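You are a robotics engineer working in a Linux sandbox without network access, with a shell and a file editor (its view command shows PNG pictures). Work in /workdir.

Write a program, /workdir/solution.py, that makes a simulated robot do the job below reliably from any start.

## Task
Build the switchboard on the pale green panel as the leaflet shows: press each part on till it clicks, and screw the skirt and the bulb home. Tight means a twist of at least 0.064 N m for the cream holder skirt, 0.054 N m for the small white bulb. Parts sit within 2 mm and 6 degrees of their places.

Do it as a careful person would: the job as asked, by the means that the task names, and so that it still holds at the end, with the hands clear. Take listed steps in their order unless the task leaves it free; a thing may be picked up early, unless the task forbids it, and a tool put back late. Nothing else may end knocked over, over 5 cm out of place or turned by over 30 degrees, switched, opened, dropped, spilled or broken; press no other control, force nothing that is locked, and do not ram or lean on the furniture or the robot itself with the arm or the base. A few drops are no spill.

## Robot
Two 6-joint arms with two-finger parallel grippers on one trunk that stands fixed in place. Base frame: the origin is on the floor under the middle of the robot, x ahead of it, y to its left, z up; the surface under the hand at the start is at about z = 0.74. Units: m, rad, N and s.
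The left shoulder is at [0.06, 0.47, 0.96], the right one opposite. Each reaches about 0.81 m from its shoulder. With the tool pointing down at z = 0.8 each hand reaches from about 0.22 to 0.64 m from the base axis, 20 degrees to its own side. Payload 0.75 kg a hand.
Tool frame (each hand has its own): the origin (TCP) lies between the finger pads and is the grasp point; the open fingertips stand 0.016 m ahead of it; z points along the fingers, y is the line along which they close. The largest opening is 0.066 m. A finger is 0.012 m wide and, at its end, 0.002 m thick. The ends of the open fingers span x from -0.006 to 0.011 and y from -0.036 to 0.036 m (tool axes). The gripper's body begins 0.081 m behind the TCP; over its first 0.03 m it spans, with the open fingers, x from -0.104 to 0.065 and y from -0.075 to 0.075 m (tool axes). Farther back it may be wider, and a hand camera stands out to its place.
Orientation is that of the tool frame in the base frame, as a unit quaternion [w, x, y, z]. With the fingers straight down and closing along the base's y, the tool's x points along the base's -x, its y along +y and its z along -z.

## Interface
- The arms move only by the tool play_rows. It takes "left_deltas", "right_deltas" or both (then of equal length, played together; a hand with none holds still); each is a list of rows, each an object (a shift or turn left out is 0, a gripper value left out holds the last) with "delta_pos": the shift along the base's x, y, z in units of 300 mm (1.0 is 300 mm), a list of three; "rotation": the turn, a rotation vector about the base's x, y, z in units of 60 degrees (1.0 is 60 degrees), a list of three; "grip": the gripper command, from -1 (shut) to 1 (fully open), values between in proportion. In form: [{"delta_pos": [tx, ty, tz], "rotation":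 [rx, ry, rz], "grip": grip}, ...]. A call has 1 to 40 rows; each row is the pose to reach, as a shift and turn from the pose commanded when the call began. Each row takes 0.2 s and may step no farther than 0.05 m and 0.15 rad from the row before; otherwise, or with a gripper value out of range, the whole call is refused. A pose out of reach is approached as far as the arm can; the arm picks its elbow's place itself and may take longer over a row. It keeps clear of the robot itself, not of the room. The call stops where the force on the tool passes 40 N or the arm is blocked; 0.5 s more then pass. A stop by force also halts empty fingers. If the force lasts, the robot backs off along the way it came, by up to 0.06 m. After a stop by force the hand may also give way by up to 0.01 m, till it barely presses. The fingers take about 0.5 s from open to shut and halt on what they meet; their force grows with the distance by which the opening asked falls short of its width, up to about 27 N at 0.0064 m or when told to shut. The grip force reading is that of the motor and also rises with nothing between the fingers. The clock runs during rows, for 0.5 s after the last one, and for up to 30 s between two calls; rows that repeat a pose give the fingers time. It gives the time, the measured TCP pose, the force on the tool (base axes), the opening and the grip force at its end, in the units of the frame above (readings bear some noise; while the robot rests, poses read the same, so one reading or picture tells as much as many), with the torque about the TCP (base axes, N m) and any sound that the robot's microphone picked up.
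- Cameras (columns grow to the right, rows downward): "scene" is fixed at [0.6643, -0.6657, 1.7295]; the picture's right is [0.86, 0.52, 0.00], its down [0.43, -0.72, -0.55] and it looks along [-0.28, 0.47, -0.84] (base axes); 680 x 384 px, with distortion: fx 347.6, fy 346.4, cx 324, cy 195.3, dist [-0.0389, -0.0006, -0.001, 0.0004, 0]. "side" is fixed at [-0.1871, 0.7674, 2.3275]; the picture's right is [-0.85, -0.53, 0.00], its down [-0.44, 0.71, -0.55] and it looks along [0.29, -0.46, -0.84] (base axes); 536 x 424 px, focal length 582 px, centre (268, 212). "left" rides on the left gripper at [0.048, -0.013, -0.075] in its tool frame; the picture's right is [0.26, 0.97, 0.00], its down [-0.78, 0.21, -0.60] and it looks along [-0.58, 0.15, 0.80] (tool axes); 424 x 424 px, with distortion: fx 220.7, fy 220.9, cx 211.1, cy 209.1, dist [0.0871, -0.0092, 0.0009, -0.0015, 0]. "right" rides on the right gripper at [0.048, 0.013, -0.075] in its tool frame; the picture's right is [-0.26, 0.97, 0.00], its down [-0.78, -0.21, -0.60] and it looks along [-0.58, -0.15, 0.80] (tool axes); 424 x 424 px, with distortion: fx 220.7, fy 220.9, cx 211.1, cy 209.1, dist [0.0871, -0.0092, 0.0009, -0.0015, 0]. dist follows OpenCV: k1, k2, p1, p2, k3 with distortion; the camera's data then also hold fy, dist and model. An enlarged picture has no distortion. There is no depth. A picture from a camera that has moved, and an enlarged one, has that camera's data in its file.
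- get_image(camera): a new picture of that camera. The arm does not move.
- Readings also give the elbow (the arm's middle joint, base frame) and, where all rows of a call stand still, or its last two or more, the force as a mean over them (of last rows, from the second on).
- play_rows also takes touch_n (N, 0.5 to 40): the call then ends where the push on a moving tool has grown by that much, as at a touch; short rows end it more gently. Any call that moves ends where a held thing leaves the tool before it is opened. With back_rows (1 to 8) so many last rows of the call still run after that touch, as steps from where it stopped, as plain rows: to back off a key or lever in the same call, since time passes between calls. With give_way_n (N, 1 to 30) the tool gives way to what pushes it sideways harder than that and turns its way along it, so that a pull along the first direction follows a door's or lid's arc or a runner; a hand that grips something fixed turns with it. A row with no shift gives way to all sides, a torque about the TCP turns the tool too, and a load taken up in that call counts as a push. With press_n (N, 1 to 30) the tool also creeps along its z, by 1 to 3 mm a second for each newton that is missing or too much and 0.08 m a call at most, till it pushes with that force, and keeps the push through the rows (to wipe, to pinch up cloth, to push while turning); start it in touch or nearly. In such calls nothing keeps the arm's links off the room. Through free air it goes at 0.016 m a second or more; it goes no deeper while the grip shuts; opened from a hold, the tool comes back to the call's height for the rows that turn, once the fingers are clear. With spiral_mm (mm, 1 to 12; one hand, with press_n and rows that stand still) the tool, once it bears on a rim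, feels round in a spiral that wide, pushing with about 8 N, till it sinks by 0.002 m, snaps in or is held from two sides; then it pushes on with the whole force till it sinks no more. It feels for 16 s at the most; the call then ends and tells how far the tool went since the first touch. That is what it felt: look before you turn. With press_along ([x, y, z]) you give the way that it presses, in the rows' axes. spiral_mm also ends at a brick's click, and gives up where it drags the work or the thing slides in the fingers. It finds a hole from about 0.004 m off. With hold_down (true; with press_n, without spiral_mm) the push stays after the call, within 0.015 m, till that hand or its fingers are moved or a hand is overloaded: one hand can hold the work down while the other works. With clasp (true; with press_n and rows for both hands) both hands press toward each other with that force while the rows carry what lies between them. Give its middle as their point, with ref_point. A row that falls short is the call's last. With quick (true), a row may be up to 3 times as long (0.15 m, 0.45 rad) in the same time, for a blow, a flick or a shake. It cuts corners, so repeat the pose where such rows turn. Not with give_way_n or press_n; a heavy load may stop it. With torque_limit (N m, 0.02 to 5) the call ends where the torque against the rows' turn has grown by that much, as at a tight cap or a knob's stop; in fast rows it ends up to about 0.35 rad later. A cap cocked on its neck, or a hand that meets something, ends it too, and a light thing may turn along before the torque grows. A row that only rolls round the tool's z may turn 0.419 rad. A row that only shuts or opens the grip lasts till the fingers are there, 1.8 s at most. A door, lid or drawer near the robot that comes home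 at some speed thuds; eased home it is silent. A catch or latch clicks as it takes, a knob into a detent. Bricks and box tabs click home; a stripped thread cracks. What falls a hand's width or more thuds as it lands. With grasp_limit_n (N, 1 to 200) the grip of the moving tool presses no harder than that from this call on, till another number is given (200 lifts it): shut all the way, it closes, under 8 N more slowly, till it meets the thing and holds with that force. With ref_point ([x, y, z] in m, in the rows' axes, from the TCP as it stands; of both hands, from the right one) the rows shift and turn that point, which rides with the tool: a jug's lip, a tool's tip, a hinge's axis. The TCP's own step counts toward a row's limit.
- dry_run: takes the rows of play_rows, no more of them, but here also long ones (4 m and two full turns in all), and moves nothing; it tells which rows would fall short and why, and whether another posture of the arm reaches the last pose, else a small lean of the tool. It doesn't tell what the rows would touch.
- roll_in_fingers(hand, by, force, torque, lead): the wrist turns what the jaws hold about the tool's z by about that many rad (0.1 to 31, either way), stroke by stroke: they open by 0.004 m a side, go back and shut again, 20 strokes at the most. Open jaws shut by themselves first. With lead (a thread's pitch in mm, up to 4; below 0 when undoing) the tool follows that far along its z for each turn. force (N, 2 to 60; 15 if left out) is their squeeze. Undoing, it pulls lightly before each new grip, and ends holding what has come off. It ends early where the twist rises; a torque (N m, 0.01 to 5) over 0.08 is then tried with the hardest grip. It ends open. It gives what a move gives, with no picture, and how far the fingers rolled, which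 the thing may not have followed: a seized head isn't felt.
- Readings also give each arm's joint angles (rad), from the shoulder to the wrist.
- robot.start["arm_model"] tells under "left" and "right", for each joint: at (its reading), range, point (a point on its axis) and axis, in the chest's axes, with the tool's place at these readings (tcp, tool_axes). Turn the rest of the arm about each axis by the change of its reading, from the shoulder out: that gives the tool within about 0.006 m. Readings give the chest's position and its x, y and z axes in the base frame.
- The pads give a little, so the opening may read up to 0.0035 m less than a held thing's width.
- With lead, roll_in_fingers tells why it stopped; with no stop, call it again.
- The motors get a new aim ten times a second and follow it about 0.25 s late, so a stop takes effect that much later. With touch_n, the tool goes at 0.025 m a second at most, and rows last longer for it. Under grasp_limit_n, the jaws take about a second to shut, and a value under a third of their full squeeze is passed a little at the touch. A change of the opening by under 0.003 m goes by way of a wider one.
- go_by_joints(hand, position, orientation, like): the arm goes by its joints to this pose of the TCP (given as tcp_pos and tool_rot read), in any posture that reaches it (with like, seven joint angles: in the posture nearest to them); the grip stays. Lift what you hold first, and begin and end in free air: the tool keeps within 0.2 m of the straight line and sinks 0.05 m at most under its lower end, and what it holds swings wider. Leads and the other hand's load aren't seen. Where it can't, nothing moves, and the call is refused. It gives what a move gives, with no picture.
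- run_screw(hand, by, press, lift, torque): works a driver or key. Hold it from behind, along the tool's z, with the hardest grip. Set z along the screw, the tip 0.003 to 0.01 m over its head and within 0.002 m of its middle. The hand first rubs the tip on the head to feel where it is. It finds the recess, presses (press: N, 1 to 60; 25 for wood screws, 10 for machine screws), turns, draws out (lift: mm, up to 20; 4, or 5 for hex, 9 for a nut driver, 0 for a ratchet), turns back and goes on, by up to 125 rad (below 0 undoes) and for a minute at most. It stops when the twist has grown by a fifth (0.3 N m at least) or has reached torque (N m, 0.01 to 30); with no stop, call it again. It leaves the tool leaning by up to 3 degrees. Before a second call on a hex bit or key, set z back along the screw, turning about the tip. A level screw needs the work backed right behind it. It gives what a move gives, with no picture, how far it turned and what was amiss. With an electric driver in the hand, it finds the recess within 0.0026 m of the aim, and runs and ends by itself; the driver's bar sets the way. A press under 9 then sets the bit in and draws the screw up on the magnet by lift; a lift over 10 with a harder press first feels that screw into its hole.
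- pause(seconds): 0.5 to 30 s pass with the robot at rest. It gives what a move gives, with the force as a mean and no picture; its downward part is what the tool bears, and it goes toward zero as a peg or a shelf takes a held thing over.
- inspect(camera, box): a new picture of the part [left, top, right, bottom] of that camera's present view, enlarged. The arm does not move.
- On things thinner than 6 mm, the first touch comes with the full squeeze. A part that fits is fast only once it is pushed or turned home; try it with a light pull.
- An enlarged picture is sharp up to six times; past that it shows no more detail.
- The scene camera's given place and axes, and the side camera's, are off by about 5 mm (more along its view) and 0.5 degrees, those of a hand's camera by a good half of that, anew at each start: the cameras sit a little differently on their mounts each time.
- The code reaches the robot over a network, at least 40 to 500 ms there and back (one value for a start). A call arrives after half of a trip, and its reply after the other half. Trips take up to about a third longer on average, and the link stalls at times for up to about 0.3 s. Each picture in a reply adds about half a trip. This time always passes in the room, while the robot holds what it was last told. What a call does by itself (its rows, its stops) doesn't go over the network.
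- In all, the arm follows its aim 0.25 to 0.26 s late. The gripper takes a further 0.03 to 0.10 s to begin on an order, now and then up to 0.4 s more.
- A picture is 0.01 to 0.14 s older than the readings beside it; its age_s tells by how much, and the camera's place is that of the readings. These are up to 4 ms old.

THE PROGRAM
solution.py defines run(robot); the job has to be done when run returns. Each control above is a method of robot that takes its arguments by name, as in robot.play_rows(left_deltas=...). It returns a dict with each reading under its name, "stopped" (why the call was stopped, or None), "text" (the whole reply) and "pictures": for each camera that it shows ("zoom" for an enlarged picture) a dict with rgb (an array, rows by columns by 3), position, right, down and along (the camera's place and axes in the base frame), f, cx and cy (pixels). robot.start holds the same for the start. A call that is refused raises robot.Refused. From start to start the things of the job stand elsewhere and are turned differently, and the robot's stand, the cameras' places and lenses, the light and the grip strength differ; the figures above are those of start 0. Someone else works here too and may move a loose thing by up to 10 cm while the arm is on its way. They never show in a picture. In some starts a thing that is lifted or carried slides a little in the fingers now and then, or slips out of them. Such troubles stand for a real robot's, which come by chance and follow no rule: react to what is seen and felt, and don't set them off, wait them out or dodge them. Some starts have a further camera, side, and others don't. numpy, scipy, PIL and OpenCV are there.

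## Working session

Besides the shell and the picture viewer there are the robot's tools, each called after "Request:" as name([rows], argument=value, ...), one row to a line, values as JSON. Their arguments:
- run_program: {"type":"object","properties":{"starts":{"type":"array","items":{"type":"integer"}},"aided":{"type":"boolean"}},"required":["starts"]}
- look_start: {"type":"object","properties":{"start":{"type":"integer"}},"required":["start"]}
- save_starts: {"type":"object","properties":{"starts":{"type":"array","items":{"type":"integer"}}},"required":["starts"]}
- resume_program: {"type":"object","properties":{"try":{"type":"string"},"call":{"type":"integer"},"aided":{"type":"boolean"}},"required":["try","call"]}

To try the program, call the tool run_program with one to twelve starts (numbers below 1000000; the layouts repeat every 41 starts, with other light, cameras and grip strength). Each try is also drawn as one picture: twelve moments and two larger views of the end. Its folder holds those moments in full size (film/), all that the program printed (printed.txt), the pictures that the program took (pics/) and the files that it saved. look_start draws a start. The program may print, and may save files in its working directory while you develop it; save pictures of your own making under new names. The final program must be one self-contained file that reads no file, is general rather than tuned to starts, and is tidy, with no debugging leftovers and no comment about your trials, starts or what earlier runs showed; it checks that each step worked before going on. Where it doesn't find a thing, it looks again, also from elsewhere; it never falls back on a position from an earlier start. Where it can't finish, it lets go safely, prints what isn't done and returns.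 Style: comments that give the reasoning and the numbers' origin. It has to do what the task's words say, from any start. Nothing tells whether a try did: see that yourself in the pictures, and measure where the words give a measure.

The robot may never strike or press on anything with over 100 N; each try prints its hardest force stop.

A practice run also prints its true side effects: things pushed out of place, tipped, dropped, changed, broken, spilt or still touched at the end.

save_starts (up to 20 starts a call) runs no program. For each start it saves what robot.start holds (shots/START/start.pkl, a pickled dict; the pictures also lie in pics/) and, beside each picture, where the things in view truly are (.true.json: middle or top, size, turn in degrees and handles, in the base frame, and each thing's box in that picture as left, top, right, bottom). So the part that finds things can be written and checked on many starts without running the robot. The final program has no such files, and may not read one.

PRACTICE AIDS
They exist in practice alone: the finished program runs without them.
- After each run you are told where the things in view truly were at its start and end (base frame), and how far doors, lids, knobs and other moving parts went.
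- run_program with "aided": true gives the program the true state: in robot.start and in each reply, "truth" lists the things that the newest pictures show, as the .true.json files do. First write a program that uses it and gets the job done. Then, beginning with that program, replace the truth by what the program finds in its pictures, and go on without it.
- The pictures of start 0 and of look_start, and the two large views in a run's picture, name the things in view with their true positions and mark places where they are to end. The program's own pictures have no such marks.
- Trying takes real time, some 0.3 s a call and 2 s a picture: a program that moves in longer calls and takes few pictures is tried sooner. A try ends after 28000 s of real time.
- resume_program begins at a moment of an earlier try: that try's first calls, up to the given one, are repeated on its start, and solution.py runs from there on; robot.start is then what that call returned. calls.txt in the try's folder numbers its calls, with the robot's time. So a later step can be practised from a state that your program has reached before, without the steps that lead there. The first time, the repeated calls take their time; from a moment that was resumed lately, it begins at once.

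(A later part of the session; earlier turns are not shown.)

```bash
cd /workdir; cat src/c_panel.py src/d_shapes.py src/d_table.py
```

```text
# ---------------------------------------------------------------------------------------------
# The panel, and the calibration of the arms on it
# ---------------------------------------------------------------------------------------------

# Panel frame: origin on the top face at the first switch's seat, x away from the robot, y to
# its left. Each seat has a dark dot in its middle; their places come from a bundle adjustment
# of close pictures.
SEATS = {"switch 1": (0, 0), "switch 2": (0, -38), "switch 3": (0, -76), "regulator": (-6, -129),
         "outlet base": (-6, -198), "bush 1": (-45, -19), "bush 2": (-45, -59),
         "breaker": (78, -4), "white base": (78, -52), "brown base": (78, -96),
         "lamp body": (85, -131), "holder": (78, -190)}
DOTS = np.array([(x, y, 0) for x, y in SEATS.values()]) * MM
TABLE_Z, BOARD_Z, PANEL_Z = 0.740, 0.749, 0.763


def find_dots(view):
    """Sub-pixel middles of the dark, elliptic spots that lie on pale green."""
    rgb = view.rgb.astype(np.float32)
    green = cv2.GaussianBlur(rgb[..., 1], (0, 0), 0.6)
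    around = cv2.morphologyEx(green, cv2.MORPH_CLOSE, np.ones((31, 31), np.uint8))
    dark = (green < 0.62 * around).astype(np.uint8)
    count, labels, stats, _ = cv2.connectedComponentsWithStats(dark, connectivity=4)
    found = []
    for k in range(1, count):
        x, y, w, h, area = stats[k]
        if not 10 <= area <= 800 or not view.contains(np.array([[x, y], [x + w, y + h]]), 3).all():
            continue
        window = np.s_[y - 3:y + h + 3, x - 3:x + w + 3]
        spot = (labels[window] == k).astype(np.uint8)
        spread = np.linalg.eigvalsh(np.cov(np.nonzero(spot)) + np.eye(2) / 12)
        if area < 0.93 * 4 * np.pi * np.sqrt(spread.prod()) or spread[1] > 7 * spread[0]:
            continue
        grown = cv2.dilate(spot, np.ones((3, 3), np.uint8))
        ring = cv2.dilate(grown, np.ones((3, 3), np.uint8)) > grown
        red_ring, green_ring, _ = rgb[window][ring].mean(0)
        bright, deep = 0.9 * np.median(green[window][ring]), 1.1 * np.median(green[window][spot > 0])
        if green_ring < 0.97 * red_ring or bright <= deep:
            continue
        weight = np.clip((bright - green[window]) / (bright - deep), 0, 1) * grown
        rows, columns = np.mgrid[window]
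        found.append(np.array([(columns * weight).sum(), (rows * weight).sum()]) / weight.sum())
    return np.array(found).reshape(-1, 2)


def match_dots(view):
    """Which dots the view shows, and at which pixels; None for fewer than six."""
    pixels = find_dots(view)
    if len(pixels) < 6:
        return None
    # An uncalibrated camera sees the panel's plane shifted and a little skewed: try each pair
    # of a spot and a dot as the anchor, then let an affine map take up the skew.
    seen, best = view.on_level(pixels, PANEL_Z)[:, :2], None
    padded = np.c_[seen, np.ones(len(seen))]
    for spot, dot, yaw in itertools.product(seen, DOTS[:, :2], (0, -0.15, 0.15)):
        guess = (seen - spot) @ spin(2, yaw)[:2, :2] + dot
        for tolerance in (9 * MM, 8 * MM, 4 * MM, 2.5 * MM):
            distance = np.linalg.norm(guess[:, None] - DOTS[:, :2], axis=2)
            near, ids = distance.min(1) < tolerance, distance.argmin(1)
            if near.sum() < 5:
                break
            affine = np.linalg.lstsq(padded[near], DOTS[ids[near], :2], rcond=None)[0]
            guess = padded @ affine
        else:
            plain = np.abs(np.linalg.svd(affine[:2])[1] - 1).max() < 0.2
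            if plain and len(set(ids[near])) == near.sum() > (len(best[0]) if best else 5):
                best = ids[near], pixels[near]
    return best


def calibrate(sightings):
    """Fit the arms' errors and the panel's pose to sightings (arm, view, dot ids, pixels).

    Joint offsets, the camera's seat on the hand and a small tilt of each arm's foot explain
    the pictures to about 0.3 mm. Gives the panel's pose and the misfit that remains.
    """
    arms = list({id(s[0]): s[0] for s in sightings}.values())
    origin = np.mean([(v.on_level(px, PANEL_Z) - DOTS[ids]).mean(0) for _, v, ids, px in sightings], 0)
    # Expected sizes of the errors, from the robot's description: joints, mount, foot.
    scale = np.r_[[0.035] * 6, [0.003] * 3, [0.005] * 3, [0.01] * 2, [0.002] * 3]

    def apply(x):
        for arm, errors in zip(arms, x[3:].reshape(len(arms), -1) * scale):
            arm.offsets = errors[:6]
            arm.mount = frame(turn(errors[9:12]), errors[6:9]) @ arm.given_mount
            tilt = turn([*errors[12:14], 0])
            arm.base = frame(tilt, arm.shoulder - tilt @ arm.shoulder + errors[14:])
        return frame(spin(2, 0.1 * x[2]), origin + [0.05 * x[0], 0.05 * x[1], 0])

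    def misfit(x):
        dots, parts = carry(apply(x), DOTS), []
        for arm, view, ids, pixels in sightings:
            view.tool = arm.pose_at(view.read + arm.offsets)
            view.pose = view.tool @ arm.mount
            projected, depth = view.project(dots[ids])
            parts.append(((projected - pixels) * depth[:, None] / view.f).ravel())
        return np.concatenate(parts)

    fit = least_squares(lambda x: np.r_[misfit(x) / (0.5 * MM), x],
                        np.zeros(3 + len(arms) * len(scale)), loss="soft_l1", f_scale=2)
    return apply(fit.x), 1.5 * np.median(np.abs(misfit(fit.x)))
# ---------------------------------------------------------------------------------------------
# Shapes
# ---------------------------------------------------------------------------------------------

def loft(loops):
    """The flat faces (band, face, 4, 3) between loops of corners that are given in mm."""
    low, high = np.array(loops[:-1]) * MM, np.array(loops[1:]) * MM
    return np.stack([low, np.roll(low, -1, 1), np.roll(high, -1, 1), high], 2)


def sweep(rings, at=(0, 0)):
    """Flat faces through a list of rings, from the middle of the underside to that of the top.

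    A ring is (radius, z) or (half length, half width, z) in mm. A word among them names the
    colour of the faces that follow. Gives corners (band, face, 4, 3), colours and roundness.
    """
    loops, colours, rounded = [], [], False
    for ring in rings:
        if isinstance(ring, str):
            colour = ring
            continue
        rounded = len(ring) == 2
        angles = np.arange(24) * np.pi / 12
        outline = (np.c_[np.cos(angles), np.sin(angles)] * 1.004 if rounded
                   else np.array([(1, 1), (-1, 1), (-1, -1), (1, -1)]))
        loops.append(np.c_[outline * np.maximum(ring[:-1], 1e-3) + at, np.full(len(outline), ring[-1])])
        colours.append(colour)
    return loft(loops), colours[1:], rounded


def face_normals(faces):
    """Normals as long as the faces' areas."""
    return np.cross(faces[..., 2, :] - faces[..., 0, :], faces[..., 3, :] - faces[..., 1, :]) / 2


def hidden(points, eye, faces, slack=0.6 * MM):
    """Which points lie behind one of the faces, as seen from the eye."""
    corners, normals = faces - eye, face_normals(faces)
    level = (corners[:, 0] * normals).sum(1)
    corners, normals, level = corners[level < 0], normals[level < 0], level[level < 0]
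    rays = (points - eye) - slack * unit(points - eye)
    behind = rays @ normals.T < level
    for k in range(4):
        behind &= rays @ np.cross(corners[:, k], corners[:, k - 1]).T >= 0
    return behind.any(1)


def spread_directions(count):
    k = np.arange(count) + 0.5
    z, angle = 1 - 2 * k / count, k * np.pi * (3 - 5 ** 0.5)
    return np.c_[np.sqrt(1 - z * z) * np.cos(angle), np.sqrt(1 - z * z) * np.sin(angle), z]


DIRECTIONS = spread_directions(160)


class Shape:
    """A part's surface, sampled along its edges and over its faces. z is up when it is seated."""

    def __init__(self, *sweeps):
        self.rounded = sweeps[0][2]
        self.faces = np.vstack([s[0].reshape(-1, 4, 3) for s in sweeps])
        self.corners = np.unique(self.faces.reshape(-1, 3), axis=0)
        self.low, self.high = self.corners.min(0), self.corners.max(0)
        self.middle = (self.low + self.high) / 2
        self.radius = np.linalg.norm(self.corners - self.middle, axis=1).max()
        self.sweeps = sweeps
        self.sample_edges()

    def sample_edges(self):
        edges = []
        for faces, colours, rounded in self.sweeps:
            normals = unit(face_normals(faces))
            for band, k in np.ndindex(faces.shape[:2]):
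                a, b, _, d = faces[band, k]
                here, beside, below = normals[band, k], normals[band, k - 1], normals[max(band - 1, 0), k]
                # How plainly an edge shows when the faces on both sides are seen: fully where
                # the colour changes, faintly at a crease, not at all on a smooth bend.
                painted = band == 0 or colours[band] != colours[band - 1]
                edges.append((a, b, here, below, 1.0 if painted else 0.4 * (here @ below < 0.85)))
                edges.append((a, d, here, beside, 0.4 * (not rounded and here @ beside < 0.85)))
        samples = []
        for a, b, *rest in edges:
            length = np.linalg.norm(b - a)
            count = int(length / (2.2 * MM) + 0.8)
            samples += [(a + (b - a) * (k + 0.5) / count, unit(b - a), length / count, *rest)
                        for k in range(count)]
        (self.edge_points, self.edge_ways, self.edge_lengths, self.normals_a, self.normals_b,
         self.edge_marks) = map(np.array, zip(*samples))

    def sample_faces(self, count=220):
        """Spots of equal area, and how large each of them looks from each of the DIRECTIONS."""
        colours = np.concatenate([np.repeat(s[1], s[0].shape[1]) for s in self.sweeps])
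        normals = face_normals(self.faces)
        areas = np.linalg.norm(normals, axis=1)
        k = np.arange(count) + 0.5
        place = np.interp(k / count * areas.sum(), np.r_[0, np.cumsum(areas)], np.arange(len(areas) + 1))
        which, u, v = place.astype(int), place[:, None] % 1, (k[:, None] * 0.618034) % 1
        a, b, c, d = np.moveaxis(self.faces[which], 1, 0)
        # Faces narrow toward one side, so the way across is warped to keep the spots even.
        near, far = (np.linalg.norm(e, axis=1, keepdims=True) for e in (b - a, c - d))
        v = v * (near + far) / (near + np.sqrt(near ** 2 + v * (far ** 2 - near ** 2)))
        self.spots = (a + (b - a) * u) * (1 - v) + (d + (c - d) * u) * v
        self.spot_normals, self.spot_colours = unit(normals[which]), colours[which]
        self.spot_sizes = np.array([
            np.maximum(self.spot_normals @ way, 0) * ~hidden(self.spots, way, self.faces, 0.05 * MM)
            for way in DIRECTIONS]) * areas.sum() / count

    def outline(self, eye):
        """The edge samples that show from an eye in the shape's frame, and how plainly."""
        rays = eye - self.edge_points
        front_a, front_b = (rays * self.normals_a).sum(1) > 0, (rays * self.normals_b).sum(1) > 0
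        marks = np.where(front_a != front_b, 1.0, self.edge_marks * front_a)
        ids = np.flatnonzero(marks)
        lifted = self.edge_points[ids] + 0.1 * MM * (self.normals_a[ids] + self.normals_b[ids])
        ids = ids[~hidden(lifted, eye, self.faces)]
        return ids, marks[ids]


class Solid:
    """A box, or an upright cylinder, in the base frame."""

    def __init__(self, pose, low, high, rounded=False):
        low, high = np.array(low, float), np.array(high, float)
        self.pose = pose @ frame(position=(low + high) / 2)
        self.half, self.rounded = (high - low) / 2, rounded

    def distance(self, points):
        """Signed distance of each point from the surface."""
        local = np.abs((points - self.pose[:3, 3]) @ self.pose[:3, :3])
        if self.rounded:
            beyond = np.stack([np.hypot(local[..., 0], local[..., 1]) - self.half[0],
                               local[..., 2] - self.half[2]], -1)
        else:
            beyond = local - self.half
        outside = np.maximum(beyond, 0)
        return np.sqrt(np.einsum("...i,...i", outside, outside)) + np.minimum(beyond.max(-1), 0)


def finger_section(z):
    """A finger's edges in x and its inner and outer face beyond half the opening, in mm.

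    Measured in the other hand's pictures: the fingers are wedges, and their inner faces lean
    so that the tips meet first.
    """
    heights = [-77, -60, -49, -34, 16]
    return (np.interp(z, heights, [-22, -25, -29, -22, -2.5]),
            np.interp(z, heights, [22, 25, 28, 18, 7.5]),
            np.interp(z, heights, [6, 6, 5, 4, 0]), np.interp(z, heights, [28, 28, 27, 25, 1.5]))


def finger_faces(opening, margin=1.5):
    """Both fingers in the tool frame, grown by a margin in mm, as faces that hide things."""
    loops = []
    for z in (-60, -49, -34, 16 + margin):
        left, right, inner, outer = np.array(finger_section(z)) + margin * np.array([-1, 1, -1, 1])
        loops.append([(right, outer, z), (left, outer, z), (left, inner, z), (right, inner, z)])
    one = loft(loops).reshape(-1, 4, 3) + [0, opening / 2, 0]
    return np.vstack([one, one[:, ::-1] * [1, -1, 1]])
# ---------------------------------------------------------------------------------------------
# The parts
# ---------------------------------------------------------------------------------------------

def screw(x, y, z, radius):
    return sweep(["brass", (radius, z + 0.3), (0, z + 0.5)], (x, y))


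def plate(colour, x, y, z, *half):
    return sweep([colour, (*half, z + 0.1), (*np.zeros(len(half)), z + 0.11)], (x, y))


class Kind:
    """A sort of part.

    `folds` tells how many turns about z leave it the same, `bands` (half length, half width,
    from z, to z; the best first) where the fingers hold it, `blocks` what takes up room, and
    `tilts` the angles by which it may lie tipped over sideways. All lengths in mm.
    """

    def __init__(self, sweeps, folds, bands, blocks, tilts=(90,)):
        self.shape = Shape(*sweeps)
        self.shape.sample_faces()
        self.colour = sweeps[0][1][1]
        self.turns = frame(spin(2, np.arange(folds) * 2 * np.pi / folds))
        self.bands, self.blocks = np.atleast_2d(bands) * MM, np.array(blocks) * MM
        self.rests = [np.eye(3)] + [spin(0, tilt * DEG) for tilt in tilts]

    def solids(self, pose):
        return [Solid(pose, (-x, -y, low), (x, y, high), self.shape.rounded)
                for x, y, low, high in self.blocks]


def fuse_base(colour):
    return Kind([sweep([colour, (0, 0, 0), (24.9, 11.4, 0), (26.9, 13.4, 2), (26.9, 13.4, 19),
                        (22.9, 9.3, 19), (20.9, 7.3, 17), (20.9, 7.3, 8), (0, 0, 8)]),
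                 screw(24.9, 0, 19, 1.8), screw(-24.9, 0, 19, 1.8)],
                2, (26.9, 13.4, 2, 19), [(26.9, 13.4, 0, 19)], (90, 180))


def fuse_carrier(colour):
    return Kind([sweep([colour, (0, 0, 0), (18.6, 5, 0), (20.6, 7, 2), (20.6, 7, 11), (21.9, 11.4, 11.01),
                        (21.9, 11.4, 24), (19.9, 9.4, 26), (0, 0, 26)])],
                2, (21.9, 11.4, 11, 24), [(20.6, 7, 0, 11), (21.9, 11.4, 11, 26)], (90, 64, 180))


def part_kinds():
    """The parts' shapes, as fitted to close pictures of them. x runs along the long side."""
    sides = (1, -1)
    return {
        "breaker": Kind(
            [sweep(["black", (0, 0, 0), (27.8, 13.8, 0), (29.8, 15.8, 2), (29.8, 15.8, 25.4),
                    (28.3, 14.3, 26.8), (12.9, 12.9, 26.8), (12.9, 12.9, 33), (10.9, 10.9, 35),
                    (3.7, 7.9, 35), "red", (3.7, 7.9, 41.4), (2.7, 6.7, 43), (0, 0, 43)]),
             *(screw(22 * a, 7 * b, 26.8, 2.6) for a in sides for b in sides)],
            2, (29.8, 15.8, 2, 25), [(29.8, 15.8, 0, 27), (13, 13, 27, 43)]),
        "white base": fuse_base("white"), "brown base": fuse_base("brown"),
        "white carrier": fuse_carrier("white"), "brown carrier": fuse_carrier("brown"),
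        "switch": Kind(
            [sweep(["cream", (0, 0, 0), (20.2, 10.1, 0), (21.8, 11.9, 1.8), (21.8, 11.9, 17.3),
                    (20.2, 10.1, 19), (12.8, 6.9, 19), "blue", (12.8, 6.9, 22), (10.9, 4.9, 24), (0, 0, 24)])],
            2, (21.8, 11.9, 2, 17), [(21.8, 11.9, 0, 19), (13, 7, 19, 24)]),
        "bush": Kind(
            [sweep(["black", (0, 0), (5, 0), (7, 1.8), (7, 16), (6, 17), (3.5, 17), (3.5, 3), (0, 3)])],
            24, (6.8, 6.8, 2, 16), [(7, 7, 0, 17)], (90, 180)),
        "regulator": Kind(
            [sweep(["grey", (0, 0, 0), (20.8, 20.8, 0), (22.8, 22.8, 2), (22.8, 22.8, 22.2),
                    (21.6, 21.6, 23.6), (0, 0, 23.6)]),
             sweep(["steel", (3, 23.6), (3, 32), (1, 34), (0, 34)])],
            4, (22.8, 22.8, 2, 22), [(22.8, 22.8, 0, 24), (3, 3, 24, 34)]),
        "lamp body": Kind(
            [sweep(["black", (0, 0), (7, 0), (8.8, 1.8), (8.8, 17), (5.6, 17),
                    "steel", (5.6, 23), (3.8, 25), (0, 25)])],
            24, (8.9, 8.9, 2, 16.5), [(8.9, 8.9, 0, 17), (5.6, 5.6, 17, 25)]),
        "knob": Kind(
            [sweep(["black", (0, 10), (3.2, 10), (3.2, 2), (5.2, 0), (12.3, 0), (12.3, 13.7), (10.5, 16.2),
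                    (7.5, 16.2), "steel", (0, 16.2)])],
            24, (12.3, 12.3, 0, 14), [(12.3, 12.3, 0, 16)], (90, 180)),
        "lens": Kind(
            [sweep(["red", (0, 8), (5.8, 8), (5.8, 2), (7.8, 0), (8.85, 0), (8.85, 12.7), (8.2, 14.4),
                    (6.5, 15.8), (3.5, 16.7), (0, 17)])],
            24, (9, 9, 0, 13), [(9, 9, 0, 17)], (90, 120, 180)),
        "holder": Kind(
            [sweep(["white", (0, 0), (25, 0), (27, 2), (27, 14), (13.8, 14), "brass", (15.7, 16), (15.7, 38.2),
                    (15.4, 38.2), (13.6, 36.1), (13.6, 16), "black", (4, 16), "brass", (0, 16)])],
            24, [(15.7, 15.7, 18, 36), (27, 27, 5, 14)],
            [(27, 27, 0, 14), (15.7, 15.7, 14, 38.2)], (113, 180)),
        "outlet base": Kind(
            [sweep(["black", (0, 0, 0), (19.9, 19.9, 0), (21.8, 21.8, 1.9), (21.8, 21.8, 13),
                    (17.8, 17.8, 13), (17.8, 17.8, 18), (15.8, 15.8, 20), (0, 0, 20)]),
             *(plate("brass", 0, 9 * s, 20, 5, 3) for s in sides),
             *(screw(11 * s, 0, 20, 2.5) for s in sides)],
            2, (21.8, 21.8, 2, 13), [(21.8, 21.8, 0, 13), (17.8, 17.8, 13, 20)], (90, 180)),
        "skirt": Kind(
            [sweep(["cream", (18.5, 0), (22.8, 0), (20.9, 24.1), (20, 25), (16.5, 25), (16.5, 2), (18.5, 0)])],
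            24, (22, 22, 5, 20), [(22.4, 22.4, 0, 25)], (94, 180)),
        "cover": Kind(
            [sweep(["white", (0, 0, 7), (18, 18, 7), (18, 18, 2), (20, 20, 0), (21.9, 21.9, 0),
                    (21.9, 21.9, 10.4), (20.4, 20.4, 12), (0, 0, 12)]),
             *(plate("black", 0, 6.4 * s, 12, 4, 1) for s in sides),
             *(plate("black", 0, 9.4 * s, 12, 2.6) for s in sides)],
            2, (21.9, 21.9, 0, 10.5), [(21.9, 21.9, 0, 12)], (90, 180)),
        "bulb": Kind(
            [sweep(["steel", (0, 0), (10, 0), (12.8, 2.1), (12.8, 20.6), "white", (14.7, 27.3), (20.1, 41.3),
                    (22.1, 47.9), (22.4, 54.9), (20.2, 62.1), (15.4, 68.5), (8.6, 72.8), (0, 74.6)])],
            24, (22.5, 22.5, 46, 54.5), [(13, 13, 0, 26), (18, 18, 26, 36), (22.5, 22.5, 36, 64),
                                         (18, 18, 64, 74.6)], (79,)),
    }
```

```bash
cd /workdir; cat src/e_room.py src/f_fit.py src/f_find.py
```

```text
# ---------------------------------------------------------------------------------------------
# Clearances
# ---------------------------------------------------------------------------------------------

def box_points(low, high, spacing):
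    """Points on the faces of a box."""
    axes = [np.linspace(a, b, int(np.ceil((b - a) / spacing)) + 1) for a, b in zip(low, high)]
    points = np.stack(np.meshgrid(*axes, indexing="ij"), -1).reshape(-1, 3)
    return points[((points == low) | (points == high)).any(1)]


def finger_points():
    points = []
    for z in (16, 13, 10, 7, 4, 0, -4, -8, -13, -18, -24, -30, -37, -45, -53, -64):
        left, right, inner, outer = finger_section(z)
        for x in np.linspace(left, right, 3 if z > -10 else 5):
            points += [(x, inner, z), (x, outer, z)]
    return np.array(points) * MM


FINGER = finger_points()
# Rail, motor, the camera housings on either side, and the wrist (tool frame, mm).
HAND_BODY = np.vstack([box_points(low, high, 16) for low, high in (
    ((-22, -75, -100), (22, 75, -77)), ((-39, -25, -135), (29, 25, -85)),
    ((-105, -23, -135), (-58, 23, -91)), ((36, -25, -94), (61, 25, -70)),
    ((-40, -40, -200), (40, 40, -168)))]) * MM


def fingers_at(opening):
    one = FINGER + [0, opening / 2, 0]
    return np.vstack([one, one * [1, -1, 1]])


def hand_at(opening):
    return np.vstack([fingers_at(opening), HAND_BODY])


def clearance(poses, points, solids, enough=0.03):
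    """For each pose, the least distance of the points that it carries from the solids."""
    poses = np.asarray(poses).reshape(-1, 4, 4)
    least = np.full(len(poses), float(enough))
    if not len(poses):
        return least
    # Points are taken in small bunches, and only bunches near a solid are looked at closely.
    _, bunch = np.unique(np.floor(points / 0.045), axis=0, return_inverse=True)
    members = [points[bunch.ravel() == k] for k in range(bunch.max() + 1)]
    middles = np.array([m.mean(0) for m in members])
    radii = np.array([np.linalg.norm(m - c, axis=1).max() for m, c in zip(members, middles)])
    placed = carry(poses, middles)
    for solid in solids:
        near = solid.distance(placed) - radii < least[:, None]
        for k in np.flatnonzero(near.any(0)):
            which = np.flatnonzero(near[:, k])
            closest = solid.distance(carry(poses[which], members[k])).min(1)
            least[which] = np.minimum(least[which], closest)
    return least


def aimed_poses(arm, target, distances, rng, count=2500, widest=55 * DEG):
    """Joint angles from which the hand's camera sees the target just beyond the fingertips.

    Also gives the tool poses and the lines of sight.
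    """
    azimuth, slant = rng.uniform(-np.pi, np.pi, count), widest * rng.uniform(0, 1, count)
    sight_turn = spin(2, azimuth) @ spin(1, -slant) @ spin(2, rng.uniform(-np.pi, np.pi, count))
    # This line of sight, 12 degrees from the fingers' own direction, is free of them.
    rotation = sight_turn @ DOWNWARD @ spin(1, 12 * DEG)
    sight = -sight_turn[..., 2]
    eye = target - sight * rng.uniform(*distances, (count, 1))
    tools = frame(rotation, eye - rotation @ arm.mount[:3, 3])
    q = arm.joints_for(tools)
    good = (arm.room(q) > 0.02) & (np.abs(q[:, 3]) < 1.4)
    return q[good], tools[good], sight[good]


# What stands fixed round the panel: corners in its frame (mm), from pictures laid on that frame.
FIXTURES = {"table": ((-900, -1200, -200), (900, 1200, -23)),
            "board": ((-95, -524, -40), (195, 316, -14)),
            "corner blocks": ((-72, -243, -30), (131, 36, -1)),
            "panel": ((-62, -233, -30), (121, 26, 0)),
            "rims": ((-55, -223, 0), (111, 15, 4.2)),
            "nest 1": ((16, 141, -20), (69, 167, -8)),
            "nest 2": ((16, 208, -20), (69, 234, -8)),
            "cup": ((123, -409, -20), (161, -371, 4.5))}
TABLE_CORNERS = np.array([(-172, -700), (420, 495)]) * MM
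# The robot's stand and the arms' feet, grown by the room that the robot itself keeps from them.
STAND = [Solid(np.eye(4), (-0.4, -0.8, 0), (0.19, 0.8, 0.835)),
         Solid(np.eye(4), (-0.09, 0.32, 0), (0.21, 0.62, 0.86), True),
         Solid(np.eye(4), (-0.09, -0.62, 0), (0.21, -0.32, 0.86), True)]
# The leaflet is an A3 sheet that leans back by 30 degrees behind the board, turned a little.
LEAFLET = Shape(sweep(["white", (0, 0, 0), (0.6, 210, 0), (0.6, 210, 297), (0, 0, 297)]))
# What it hides, with 3 mm to spare and with the prop behind it.
LEAFLET_BLOCK = loft([[(back, 214, z), (-3, 214, z), (-3, -214, z), (back, -214, z)]
                      for back, z in ((0, -4), (150, 85), (2, 301))]).reshape(-1, 4, 3)


def leaflet_pose(panel, yaw=0.0, aside=0.0):
    return panel @ frame(spin(2, yaw) @ spin(1, 30 * DEG), (0.247, aside - 0.1, -0.019))


class Thing:
    """A part that has been seen."""

    def __init__(self, name, kind, pose, quality=1.0):
        self.name, self.kind, self.pose, self.quality = name, kind, pose, quality
        self.examined = self.seated = self.clicked = False

    @property
    def middle(self):
        return carry(self.pose, self.kind.shape.middle[None])[0]

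    @property
    def corners(self):
        return carry(self.pose, self.kind.shape.corners)


class Room:
    """All that is known to stand on the table."""

    def __init__(self, panel):
        self.panel, self.things = panel, []
        # Until it has been measured, the leaflet may be this much nearer or farther to a side.
        self.leaflet, self.leaflet_doubt = leaflet_pose(panel), np.array([25, 45, 0]) * MM
        # Until the parts have been found, the room up to the top of a standing bulb is taboo.
        self.unseen = [Solid(np.eye(4), (0, -1, 0), (1, 1, BOARD_Z + 85 * MM))]

    def fixtures(self):
        return {name: Solid(self.panel, np.array(low) * MM, np.array(high) * MM, name == "cup")
                for name, (low, high) in FIXTURES.items()}

    def loose(self):
        return [thing for thing in self.things if not thing.seated]

    def move_panel(self, motion, point, share=1.0):
        """Shift the panel and what sits on it, on the level, by a share of a motion seen at a point."""
        rotation = spin(2, share * turn_vector(motion[:3, :3])[2])
        shift = share * (carry(motion, point[None])[0] - point) * [1, 1, 0]
        level = frame(rotation, point + shift - rotation @ point)
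        for thing in self.things:
            if thing.seated:
                thing.pose = level @ thing.pose
        self.panel = level @ self.panel

    def solids(self, arm, without=None):
        """What this arm has to keep clear of, the other arm's parking place included."""
        ys = sorted(-arm.side * np.array([0.4, 0.8]))
        return (list(self.fixtures().values()) + STAND + self.unseen
                + [Solid(np.eye(4), (-0.1, ys[0], 0.93), (0.44, ys[1], 1.5)),
                   Solid(self.leaflet, (-0.001, -0.212, -0.01) - self.leaflet_doubt,
                         (0.1, 0.212, 0.3) + self.leaflet_doubt)]
                + [s for t in self.things if t is not without for s in t.kind.solids(t.pose)])

    def floor(self, points):
        """The height of what bears a part above each of the points."""
        local = (points - self.panel[:3, 3]) @ self.panel[:3, :3] / MM
        heights = np.full(points.shape[:-1], -np.inf)
        for name, (low, high) in FIXTURES.items():
            over = ((local[..., :2] > low[:2]) & (local[..., :2] < high[:2])).all(-1)
            if name in ("table", "board", "panel"):
                heights = np.where(over, np.maximum(heights, high[2]), heights)
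        return self.panel[2, 3] + heights * MM

    def screens(self, without=None):
        """The faces of the leaflet and of the seated parts, which hide what is behind them."""
        return np.vstack([carry_faces(self.leaflet, LEAFLET_BLOCK)]
                         + [carry_faces(t.pose, t.kind.shape.faces) for t in self.things
                            if t.seated and t is not without])
# ---------------------------------------------------------------------------------------------
# Fitting a shape to the edges in pictures
# ---------------------------------------------------------------------------------------------

def slopes(view):
    """The picture's structure tensor, on a scale that gives dark things their contrast too."""
    if not hasattr(view, "tensor"):
        light = cv2.GaussianBlur(np.log(view.rgb.astype(np.float32) + 14), (0, 0), 1.1)
        gx, gy = (cv2.Sobel(light, -1, k, 1 - k) / 8 for k in (1, 0))
        view.tensor = np.dstack([(gx * gx).mean(2), (gx * gy).mean(2), (gy * gy).mean(2)])
    return view.tensor


def match_edges(shape, pose, view, blur, screens):
    """Compare the shape's outline with the picture, looking some `blur` metres to each side.

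    Gives for each sample that should show: its point, the direction in which it can be told
    to move, how far the picture's edge lies that way, its weight, and how well it is found.
    """
    ids, marks = shape.outline(carry(inverse(pose), view.eye[None])[0])
    points, ways = carry(pose, shape.edge_points[ids]), shape.edge_ways[ids] @ pose[:3, :3].T
    pixels, depth = view.project(points)
    keep = view.contains(pixels, 4) & ~hidden(points, view.eye, screens)
    if keep.sum() < 6:
        return None
    points, ways, pixels, depth = points[keep], ways[keep], pixels[keep], depth[keep]
    across = np.cross(unit(points - view.eye), ways)
    weights = marks[keep] * shape.edge_lengths[ids[keep]] * np.linalg.norm(across, axis=1)
    across = unit(across)
    run = unit(view.project(points + 1e-4 * ways)[0] - pixels)
    normal = np.c_[-run[:, 1], run[:, 0]]
    scale = ((view.project(points + 1e-4 * across)[0] - pixels) * normal).sum(1) / 1e-4
    normal, scale = normal * np.sign(scale)[:, None], np.maximum(np.abs(scale), 1)
    width = np.maximum(blur * scale, 0.8)[:, None]
    reach = int(min(2.6 * np.median(width), 60)) + 2
    steps = np.arange(-reach, reach + 1)
    line = (pixels[:, None] + steps[:, None] * normal[:, None]).astype(np.float32)
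    xx, xy, yy = np.moveaxis(cv2.remap(slopes(view), line, None, cv2.INTER_LINEAR), -1, 0)
    nx, ny = normal[:, :1], normal[:, 1:]
    power = np.maximum(xx * nx * nx + 2 * xy * nx * ny + yy * ny * ny, 1e-10)
    slope = np.sqrt(power)
    before, here, after = slope[:, :-2], slope[:, 1:-1], slope[:, 2:]
    offsets = steps[1:-1] + 0.5 * (before - after) / np.minimum(before - 2 * here + after, -1e-6)
    # An edge counts by its slope (0.015 a pixel is thrice the grain) and if it runs the right way.
    strength = ((here >= before) & (here > after)) * here ** 2 / (here ** 2 + 0.015 ** 2)
    strength *= np.minimum(power / (xx + yy + 1e-10), 1)[:, 1:-1] ** 5
    belief = strength * np.exp(-0.5 * (offsets / width) ** 2)
    found = belief.max(1)
    belief *= strength * np.sqrt(here)
    shifts = (belief * offsets).sum(1) / (belief.sum(1) + 1e-9) / scale
    return points, across, shifts, weights, found


def fit(shape, pose, views, doubt, screens=None, blurs=(2.0, 1.5, 1.0, 0.7, 0.5, 0.35, 0.3), prior=None):
    """Move a shape onto the edges in the views; gives its pose and the share of edges found.

    `doubt` is the 6 x 6 covariance (shift of the middle, turn) of the prior pose, which is the
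    starting pose unless given. `screens` holds, for each view, the faces that hide things.
    """
    prior = pose if prior is None else prior
    screens = screens or [view.screens for view in views]
    stiffness, share = np.linalg.inv(doubt), 0.0
    # Each camera's own place is uncertain too, so each view may see the shape a little shifted.
    for view in views:
        view.shift = np.zeros(3)
    for blur in np.array(blurs) * MM:
        middle = carry(pose, shape.middle[None])[0]
        astray = np.r_[middle - carry(prior, shape.middle[None])[0],
                       turn_vector(pose[:3, :3] @ prior[:3, :3].T)]
        matrix, pull, seen, due, terms = stiffness.copy(), -stiffness @ astray, 0.0, 1e-9, []
        for view, screen in zip(views, screens):
            matched = match_edges(shape, shifted(pose, view.shift), view, blur, screen)
            if matched is None:
                continue
            points, across, shifts, weights, found = matched
            seen, due = seen + weights @ found, due + weights.sum()
            rows = np.c_[across, np.cross(points - view.shift - middle, across)]
            # Each 8 mm of edge counts as one measurement, good to about the blur.
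            weighted = rows.T * weights * found / (8 * MM) / (0.2 * MM + 0.6 * blur) ** 2
            own, own_pull = weighted @ rows, weighted @ (shifts + across @ view.shift)
            give = np.linalg.inv(own[:3, :3] + np.eye(3) / view.doubt ** 2)
            matrix += own - own[:, :3] @ give @ own[:3]
            pull += own_pull - own[:, :3] @ give @ own_pull[:3]
            terms.append((view, give @ own_pull[:3], give @ own[:3]))
        step = np.linalg.solve(matrix, pull)
        for view, shift, slope in terms:
            view.shift = shift - slope @ step
        rotation = turn(step[3:])
        pose, share = frame(rotation, middle + step[:3] - rotation @ middle) @ pose, seen / due
    return pose, share
# ---------------------------------------------------------------------------------------------
# Finding parts by their colours
# ---------------------------------------------------------------------------------------------

# Colours as (log green, log red/green, log blue/green), counted from those of the board's wood,
# which takes out exposure and colour cast. Each has its middle on faces that look up, and its
# spread: to the dark side (shade), to the bright side, and in hue.
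GROUNDS = {"board": ((0, 0, 0), (0.55, 0.2, 0.05)), "table": ((-0.21, -0.4, 0.15), (0.55, 0.25, 0.06)),
           "panel": ((0.39, -0.24, 0.2), (0.5, 0.12, 0.04)), "cup": ((-0.25, 0.1, -0.05), (0.6, 0.15, 0.05))}
PAINTS = {"black": ((-0.9, -0.14, 0.25), (1.2, 0.3, 0.1)), "white": ((0.45, -0.13, 0.22), (0.5, 0.3, 0.06)),
          "grey": ((0.25, -0.16, 0.26), (0.5, 0.25, 0.06)), "cream": ((0.44, -0.1, 0.14), (0.45, 0.3, 0.05)),
          "brown": ((-0.6, 0.27, -0.05), (0.7, 0.3, 0.08)), "red": ((-0.9, 1.05, 0.12), (0.9, 0.5, 0.3)),
          "blue": ((-0.05, -0.58, 0.65), (0.6, 0.3, 0.15)), "steel": ((-0.05, -0.12, 0.22), (0.5, 0.5, 0.08)),
          "brass": ((0.2, 0.12, -0.45), (0.7, 0.4, 0.2))}
# Paints that make up one blob, and the main colours of the parts that such a blob may be.
FAMILIES = ((("black", "steel"), ("black",)), (("brown",), ("brown",)), (("red",), ("red",)),
            (("white", "grey", "cream", "blue", "brass"), ("white", "grey", "cream", "steel")))


def likeness(colours, middle, spread):
    off = colours - np.array(middle, np.float32)
    light = off[..., 0] / np.where(off[..., 0] < 0, spread[0], spread[1])
    return np.exp(-0.5 * (light ** 2 + (off[..., 1] ** 2 + off[..., 2] ** 2) / spread[2] ** 2))


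def paint_odds(view, room):
    """For each paint a half-size map: 1 where a pixel has it, -1 where not, 0 where unknown."""
    logs = np.log(cv2.resize(view.rgb.astype(np.float32), None, fx=0.5, fy=0.5,
                             interpolation=cv2.INTER_AREA) + 4)
    colours = np.dstack([logs[..., 1], logs[..., 0] - logs[..., 1], logs[..., 2] - logs[..., 1]])
    pixels = np.moveaxis(np.indices(logs.shape[:2])[::-1], 0, -1).reshape(-1, 2) * 2 + 0.5
    ground = view.on_level(pixels, BOARD_Z)
    local = carry(inverse(room.panel), ground)[:, :2]
    known = ((local > TABLE_CORNERS[0]) & (local < TABLE_CORNERS[1])).all(1)
    known &= ~hidden(ground, view.eye, np.vstack([view.screens, room.screens()]))
    known, near, expected = known.reshape(logs.shape[:2]), {}, np.zeros_like(colours)
    fixtures = room.fixtures()
    for name in ("table", "board", "panel"):
        flat = np.c_[ground[:, :2], np.full(len(ground), fixtures[name].pose[2, 3])]
        beyond = fixtures[name].distance(flat).reshape(known.shape)
        expected[beyond < 0], near[name] = GROUNDS[name][0], beyond < 25 * MM
    near["cup"] = near["board"]
    # The light's own colour is what most of the ground agrees on; it may drift over the picture.
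    surplus = colours - expected
    cast = np.median(surplus[known], 0) if known.any() else np.zeros(3, np.float32)
    for reach in (80, 80, 30):
        weight = (likeness(surplus - cast, (0, 0, 0), (0.25, 0.25, 0.06)) * known).astype(np.float32)
        total = cv2.blur(np.dstack([surplus * weight[..., None], weight]), (2 * reach + 1,) * 2)
        cast = (total[..., :3] + 0.02 * cast) / (total[..., 3:] + 0.02)
    colours -= cast
    bare = np.max([likeness(colours, *GROUNDS[name]) * near[name] for name in GROUNDS], 0) + 0.04
    odds = [0.6 * likeness(colours, *PAINTS[name]) for name in PAINTS]
    return np.array([(paint - bare) / (paint + bare) * known for paint in odds], np.float32)


def paint_gain(shape, poses, views):
    """For each pose, the area (a view) in which the pictures have the shape's paints, less the rest."""
    paints = np.array([list(PAINTS).index(colour) for colour in shape.spot_colours])
    # Sides take on the colour of the ground, so they count half.
    trust = 0.75 + 0.25 * np.clip(2 * poses[:, 2, :3] @ shape.spot_normals.T - 1, -1, 1)
    points, gain = carry(poses, shape.spots), 0.0
    for view in views:
        toward = ((view.eye - poses[:, :3, 3])[:, None] @ poses[:, :3, :3])[:, 0]
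        sizes = shape.spot_sizes[(toward @ DIRECTIONS.T).argmax(1)]
        pixels = view.project(points)[0]
        column, row = np.moveaxis((np.clip(pixels, 0, view.size - 1) / 2).astype(int), -1, 0)
        gain = gain + (sizes * trust * view.odds[paints, row, column] * view.contains(pixels)).sum(1)
    return gain / len(views)


def resting(shape, rotations, places, room):
    """Poses with the shape's middle over the places (x, y) and its lowest point on the floor."""
    heights = (shape.corners - shape.middle) @ rotations[:, 2].T
    middles = np.c_[places, np.zeros(len(places))]
    middles[:, 2] = room.floor(middles) - heights.min(0)
    return frame(rotations, middles - rotations @ shape.middle)


def paint_search(kind, rest, spots, views, room, rng):
    """The best pose by paint for one way of lying, with the middle near one of the spots (x, y)."""
    count = 80 if kind.shape.rounded and rest[2, 2] ** 2 > 0.9 else 260
    # A guess is x, y, yaw, and two small tilts.
    guesses = np.c_[spots[rng.integers(len(spots), size=count)], rng.uniform(-np.pi, np.pi, count),
                    np.zeros((count, 2))]
    for spread in (1, 0.6, 0.35, 0):
        rotations = spin(2, guesses[:, 2]) @ spin(0, guesses[:, 3]) @ spin(1, guesses[:, 4]) @ rest
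        poses = resting(kind.shape, rotations, guesses[:, :2], room)
        gains = paint_gain(kind.shape, poses, views) * (1 - 0.3 * (guesses[:, 3:] ** 2).sum(1))
        best = np.argsort(-gains)[:5]
        jitter = rng.normal(size=(60, 5)) * [3 * MM, 3 * MM, 0.2, 0.15, 0.15] * spread
        guesses = np.vstack([guesses[best], np.repeat(guesses[best], 12, 0) + jitter])
    return gains[best[0]], poses[best[0]]


def lying_doubt(shift, rise, tilt, yaw):
    return np.diag([shift * MM, shift * MM, rise * MM, tilt * DEG, tilt * DEG, yaw * DEG]) ** 2


def refine(kind, pose, views, room, blurs=(2.5, 2, 1.5, 1.2, 1, 0.7, 0.5, 0.4)):
    """Fit a loose part to the edges: flat on its floor, unless a tilted pose fits plainly better."""
    shape, screens = kind.shape, [np.vstack([v.screens, room.screens()]) for v in views]
    free, free_share = fit(shape, pose, views, lying_doubt(5, 4, 14, 15), screens, blurs)
    up = free[2, :3]
    turned = (np.array(kind.rests)[:, None] @ kind.turns[:, :3, :3])[:, :, 2].reshape(-1, 3)
    level = turned[(turned @ up).argmax()]
    if shape.rounded:
        level = np.r_[unit(up[:2]) * np.linalg.norm(level[:2]), level[2]]
    righting = unit(np.cross(level, up)) * angle_between(level, up)
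    middle = carry(free, shape.middle[None])[:, :2]
    flat = resting(shape, (free[:3, :3] @ turn(righting))[None], middle, room)[0]
    flat, flat_share = fit(shape, flat, views, lying_doubt(5, 1.2, 0.5, 15), screens, blurs[2:])
    return (free, free_share) if free_share > flat_share + 0.04 else (flat, flat_share)


def views_on(point, views, most=3):
    """Those of the views that show the point, the most central first."""
    showing = [(np.abs(v.project(point)[0] - v.size / 2).max(), k) for k, v in enumerate(views)
               if v.contains(v.project(point)[0], 4) and not hidden(point[None], v.eye, v.screens)[0]]
    return [views[k] for _, k in sorted(showing)[:most]]


def identify(spots, area, names, views, room, kinds, rng):
    """The thing that best explains a blob whose pixels lie over the spots, or None."""
    def judge(name, pose):
        shape = kinds[name].shape
        pose, share = refine(kinds[name], pose, views, room)
        gain = paint_gain(shape, pose[None], views)[0]
        purity = gain / shape.spot_sizes.sum(1).mean()
        # Most parts stand upright, which decides between poses that look alike.
        return (gain * share ** 1.5 * (1 + 0.06 * pose[2, 2]),
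                Thing(name, kinds[name], pose, share * min(purity / 0.4, 1)))

    tries = []
    for name in names:
        kind = kinds[name]
        if 0.25 * area < kind.shape.spot_sizes.sum(1).max() < 9 * area:
            tries += [(*paint_search(kind, rest, spots, views, room, rng), name) for rest in kind.rests]
    tries.sort(key=lambda entry: -entry[0])
    judged = [judge(name, pose) for gain, pose, name in tries[:7] if gain > max(0.6 * tries[0][0], 0)]
    if not judged:
        return None
    best = max(judged, key=lambda entry: entry[0])[1]
    if 0.15 < best.quality < 0.5:
        # A poor fit may be a part that lies tipped, on the board's edge or on something else.
        for tip in turn(20 * DEG * spin(2, np.arange(4) * np.pi / 2)[:, 0] @ room.panel[:3, :3].T):
            judged.append(judge(best.name, frame(tip, best.middle - tip @ best.middle) @ best.pose))
    return max(judged, key=lambda entry: entry[0])[1]


def blobs(view, paints):
    """Pixels (of the full picture) of each patch that has one of the paints."""
    odds = view.odds[[list(PAINTS).index(paint) for paint in paints]].max(0)
    mask = (cv2.GaussianBlur(odds, (0, 0), 1.2) > 0.25).astype(np.uint8)
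    for contour in cv2.findContours(mask, cv2.RETR_EXTERNAL, cv2.CHAIN_APPROX_SIMPLE)[0]:
        filled = cv2.drawContours(np.zeros_like(mask), [contour], 0, 1, -1)
        yield np.argwhere(filled)[:, ::-1] * 2 + 0.5


def find_things(views, room, kinds, rng, near=None, within=np.inf):
    """The parts in the views that the room doesn't hold yet, optionally only those near a point."""
    patches, found = [], room.loose()
    known = len(found)
    for view in views:
        view.odds = paint_odds(view, room)
        for paints, colours in FAMILIES:
            names = [name for name, kind in kinds.items() if kind.colour in colours]
            patches += [(view, pixels, names) for pixels in blobs(view, paints)]
    # A second round takes up what is left of blobs in which two parts touch.
    for view, pixels, names in sorted(patches, key=lambda patch: -len(patch[1])) * 2:
        whole = len(pixels)
        for thing in found:
            hull = cv2.convexHull(view.project(thing.corners)[0].astype(np.float32))
            cover = cv2.fillConvexPoly(np.zeros(view.size[::-1], np.uint8), hull.astype(np.int32), 1)
            cover = cv2.dilate(cover, np.ones((7, 7), np.uint8))
            pixels = pixels[cover[pixels[:, 1].astype(int), pixels[:, 0].astype(int)] == 0]
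        points = view.on_level(pixels, BOARD_Z + 12 * MM)
        if near is not None:
            points = points[np.linalg.norm((points - near)[:, :2], axis=1) < within]
        if len(points) < max(8, 0.15 * whole):
            continue
        middle = points.mean(0)
        area = len(points) * (2 * np.linalg.norm(middle - view.eye) / view.f) ** 2
        # The smallest part, a bush, shows 150 square mm.
        if area < 60 * MM ** 2:
            continue
        chosen = [view] + [v for v in views_on(middle, views) if v is not view][:2]
        spots = middle + (points - middle) * rng.uniform(0, 1, (len(points), 1))
        spots = spots[:, :2] + rng.normal(size=(len(spots), 2)) * 3 * MM
        thing = identify(spots, area, names, chosen, room, kinds, rng)
        if thing and thing.quality > 0.2 and not any(overlap(thing, other) for other in found):
            found.append(thing)
    return found[known:]


def overlap(a, b):
    """Whether two things claim the same room."""
    return any(solid.distance(carry(one.pose, one.kind.shape.spots)).min() < -3 * MM
               or solid.distance(one.middle) < 0
               for one, other in ((a, b), (b, a)) for solid in other.kind.solids(other.pose))


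def find_leaflet(views, panel):
    """The leaflet's pose from its edges, or None."""
    fits = [fit(LEAFLET, leaflet_pose(panel, yaw * DEG, aside * MM), views, lying_doubt(15, 2, 1.5, 5),
                blurs=(10, 8, 6, 6, 4, 3, 2, 1, 0.7))
            for yaw in (-4.5, 0, 4.5) for aside in (-45, -22, 0, 22, 45)]
    pose, share = max(fits, key=lambda entry: entry[1])
    log('leaflet %.2f' % share, (pose - panel)[:3, 3] * 1e3)  #DEV
    return pose if share > 0.7 else None
```

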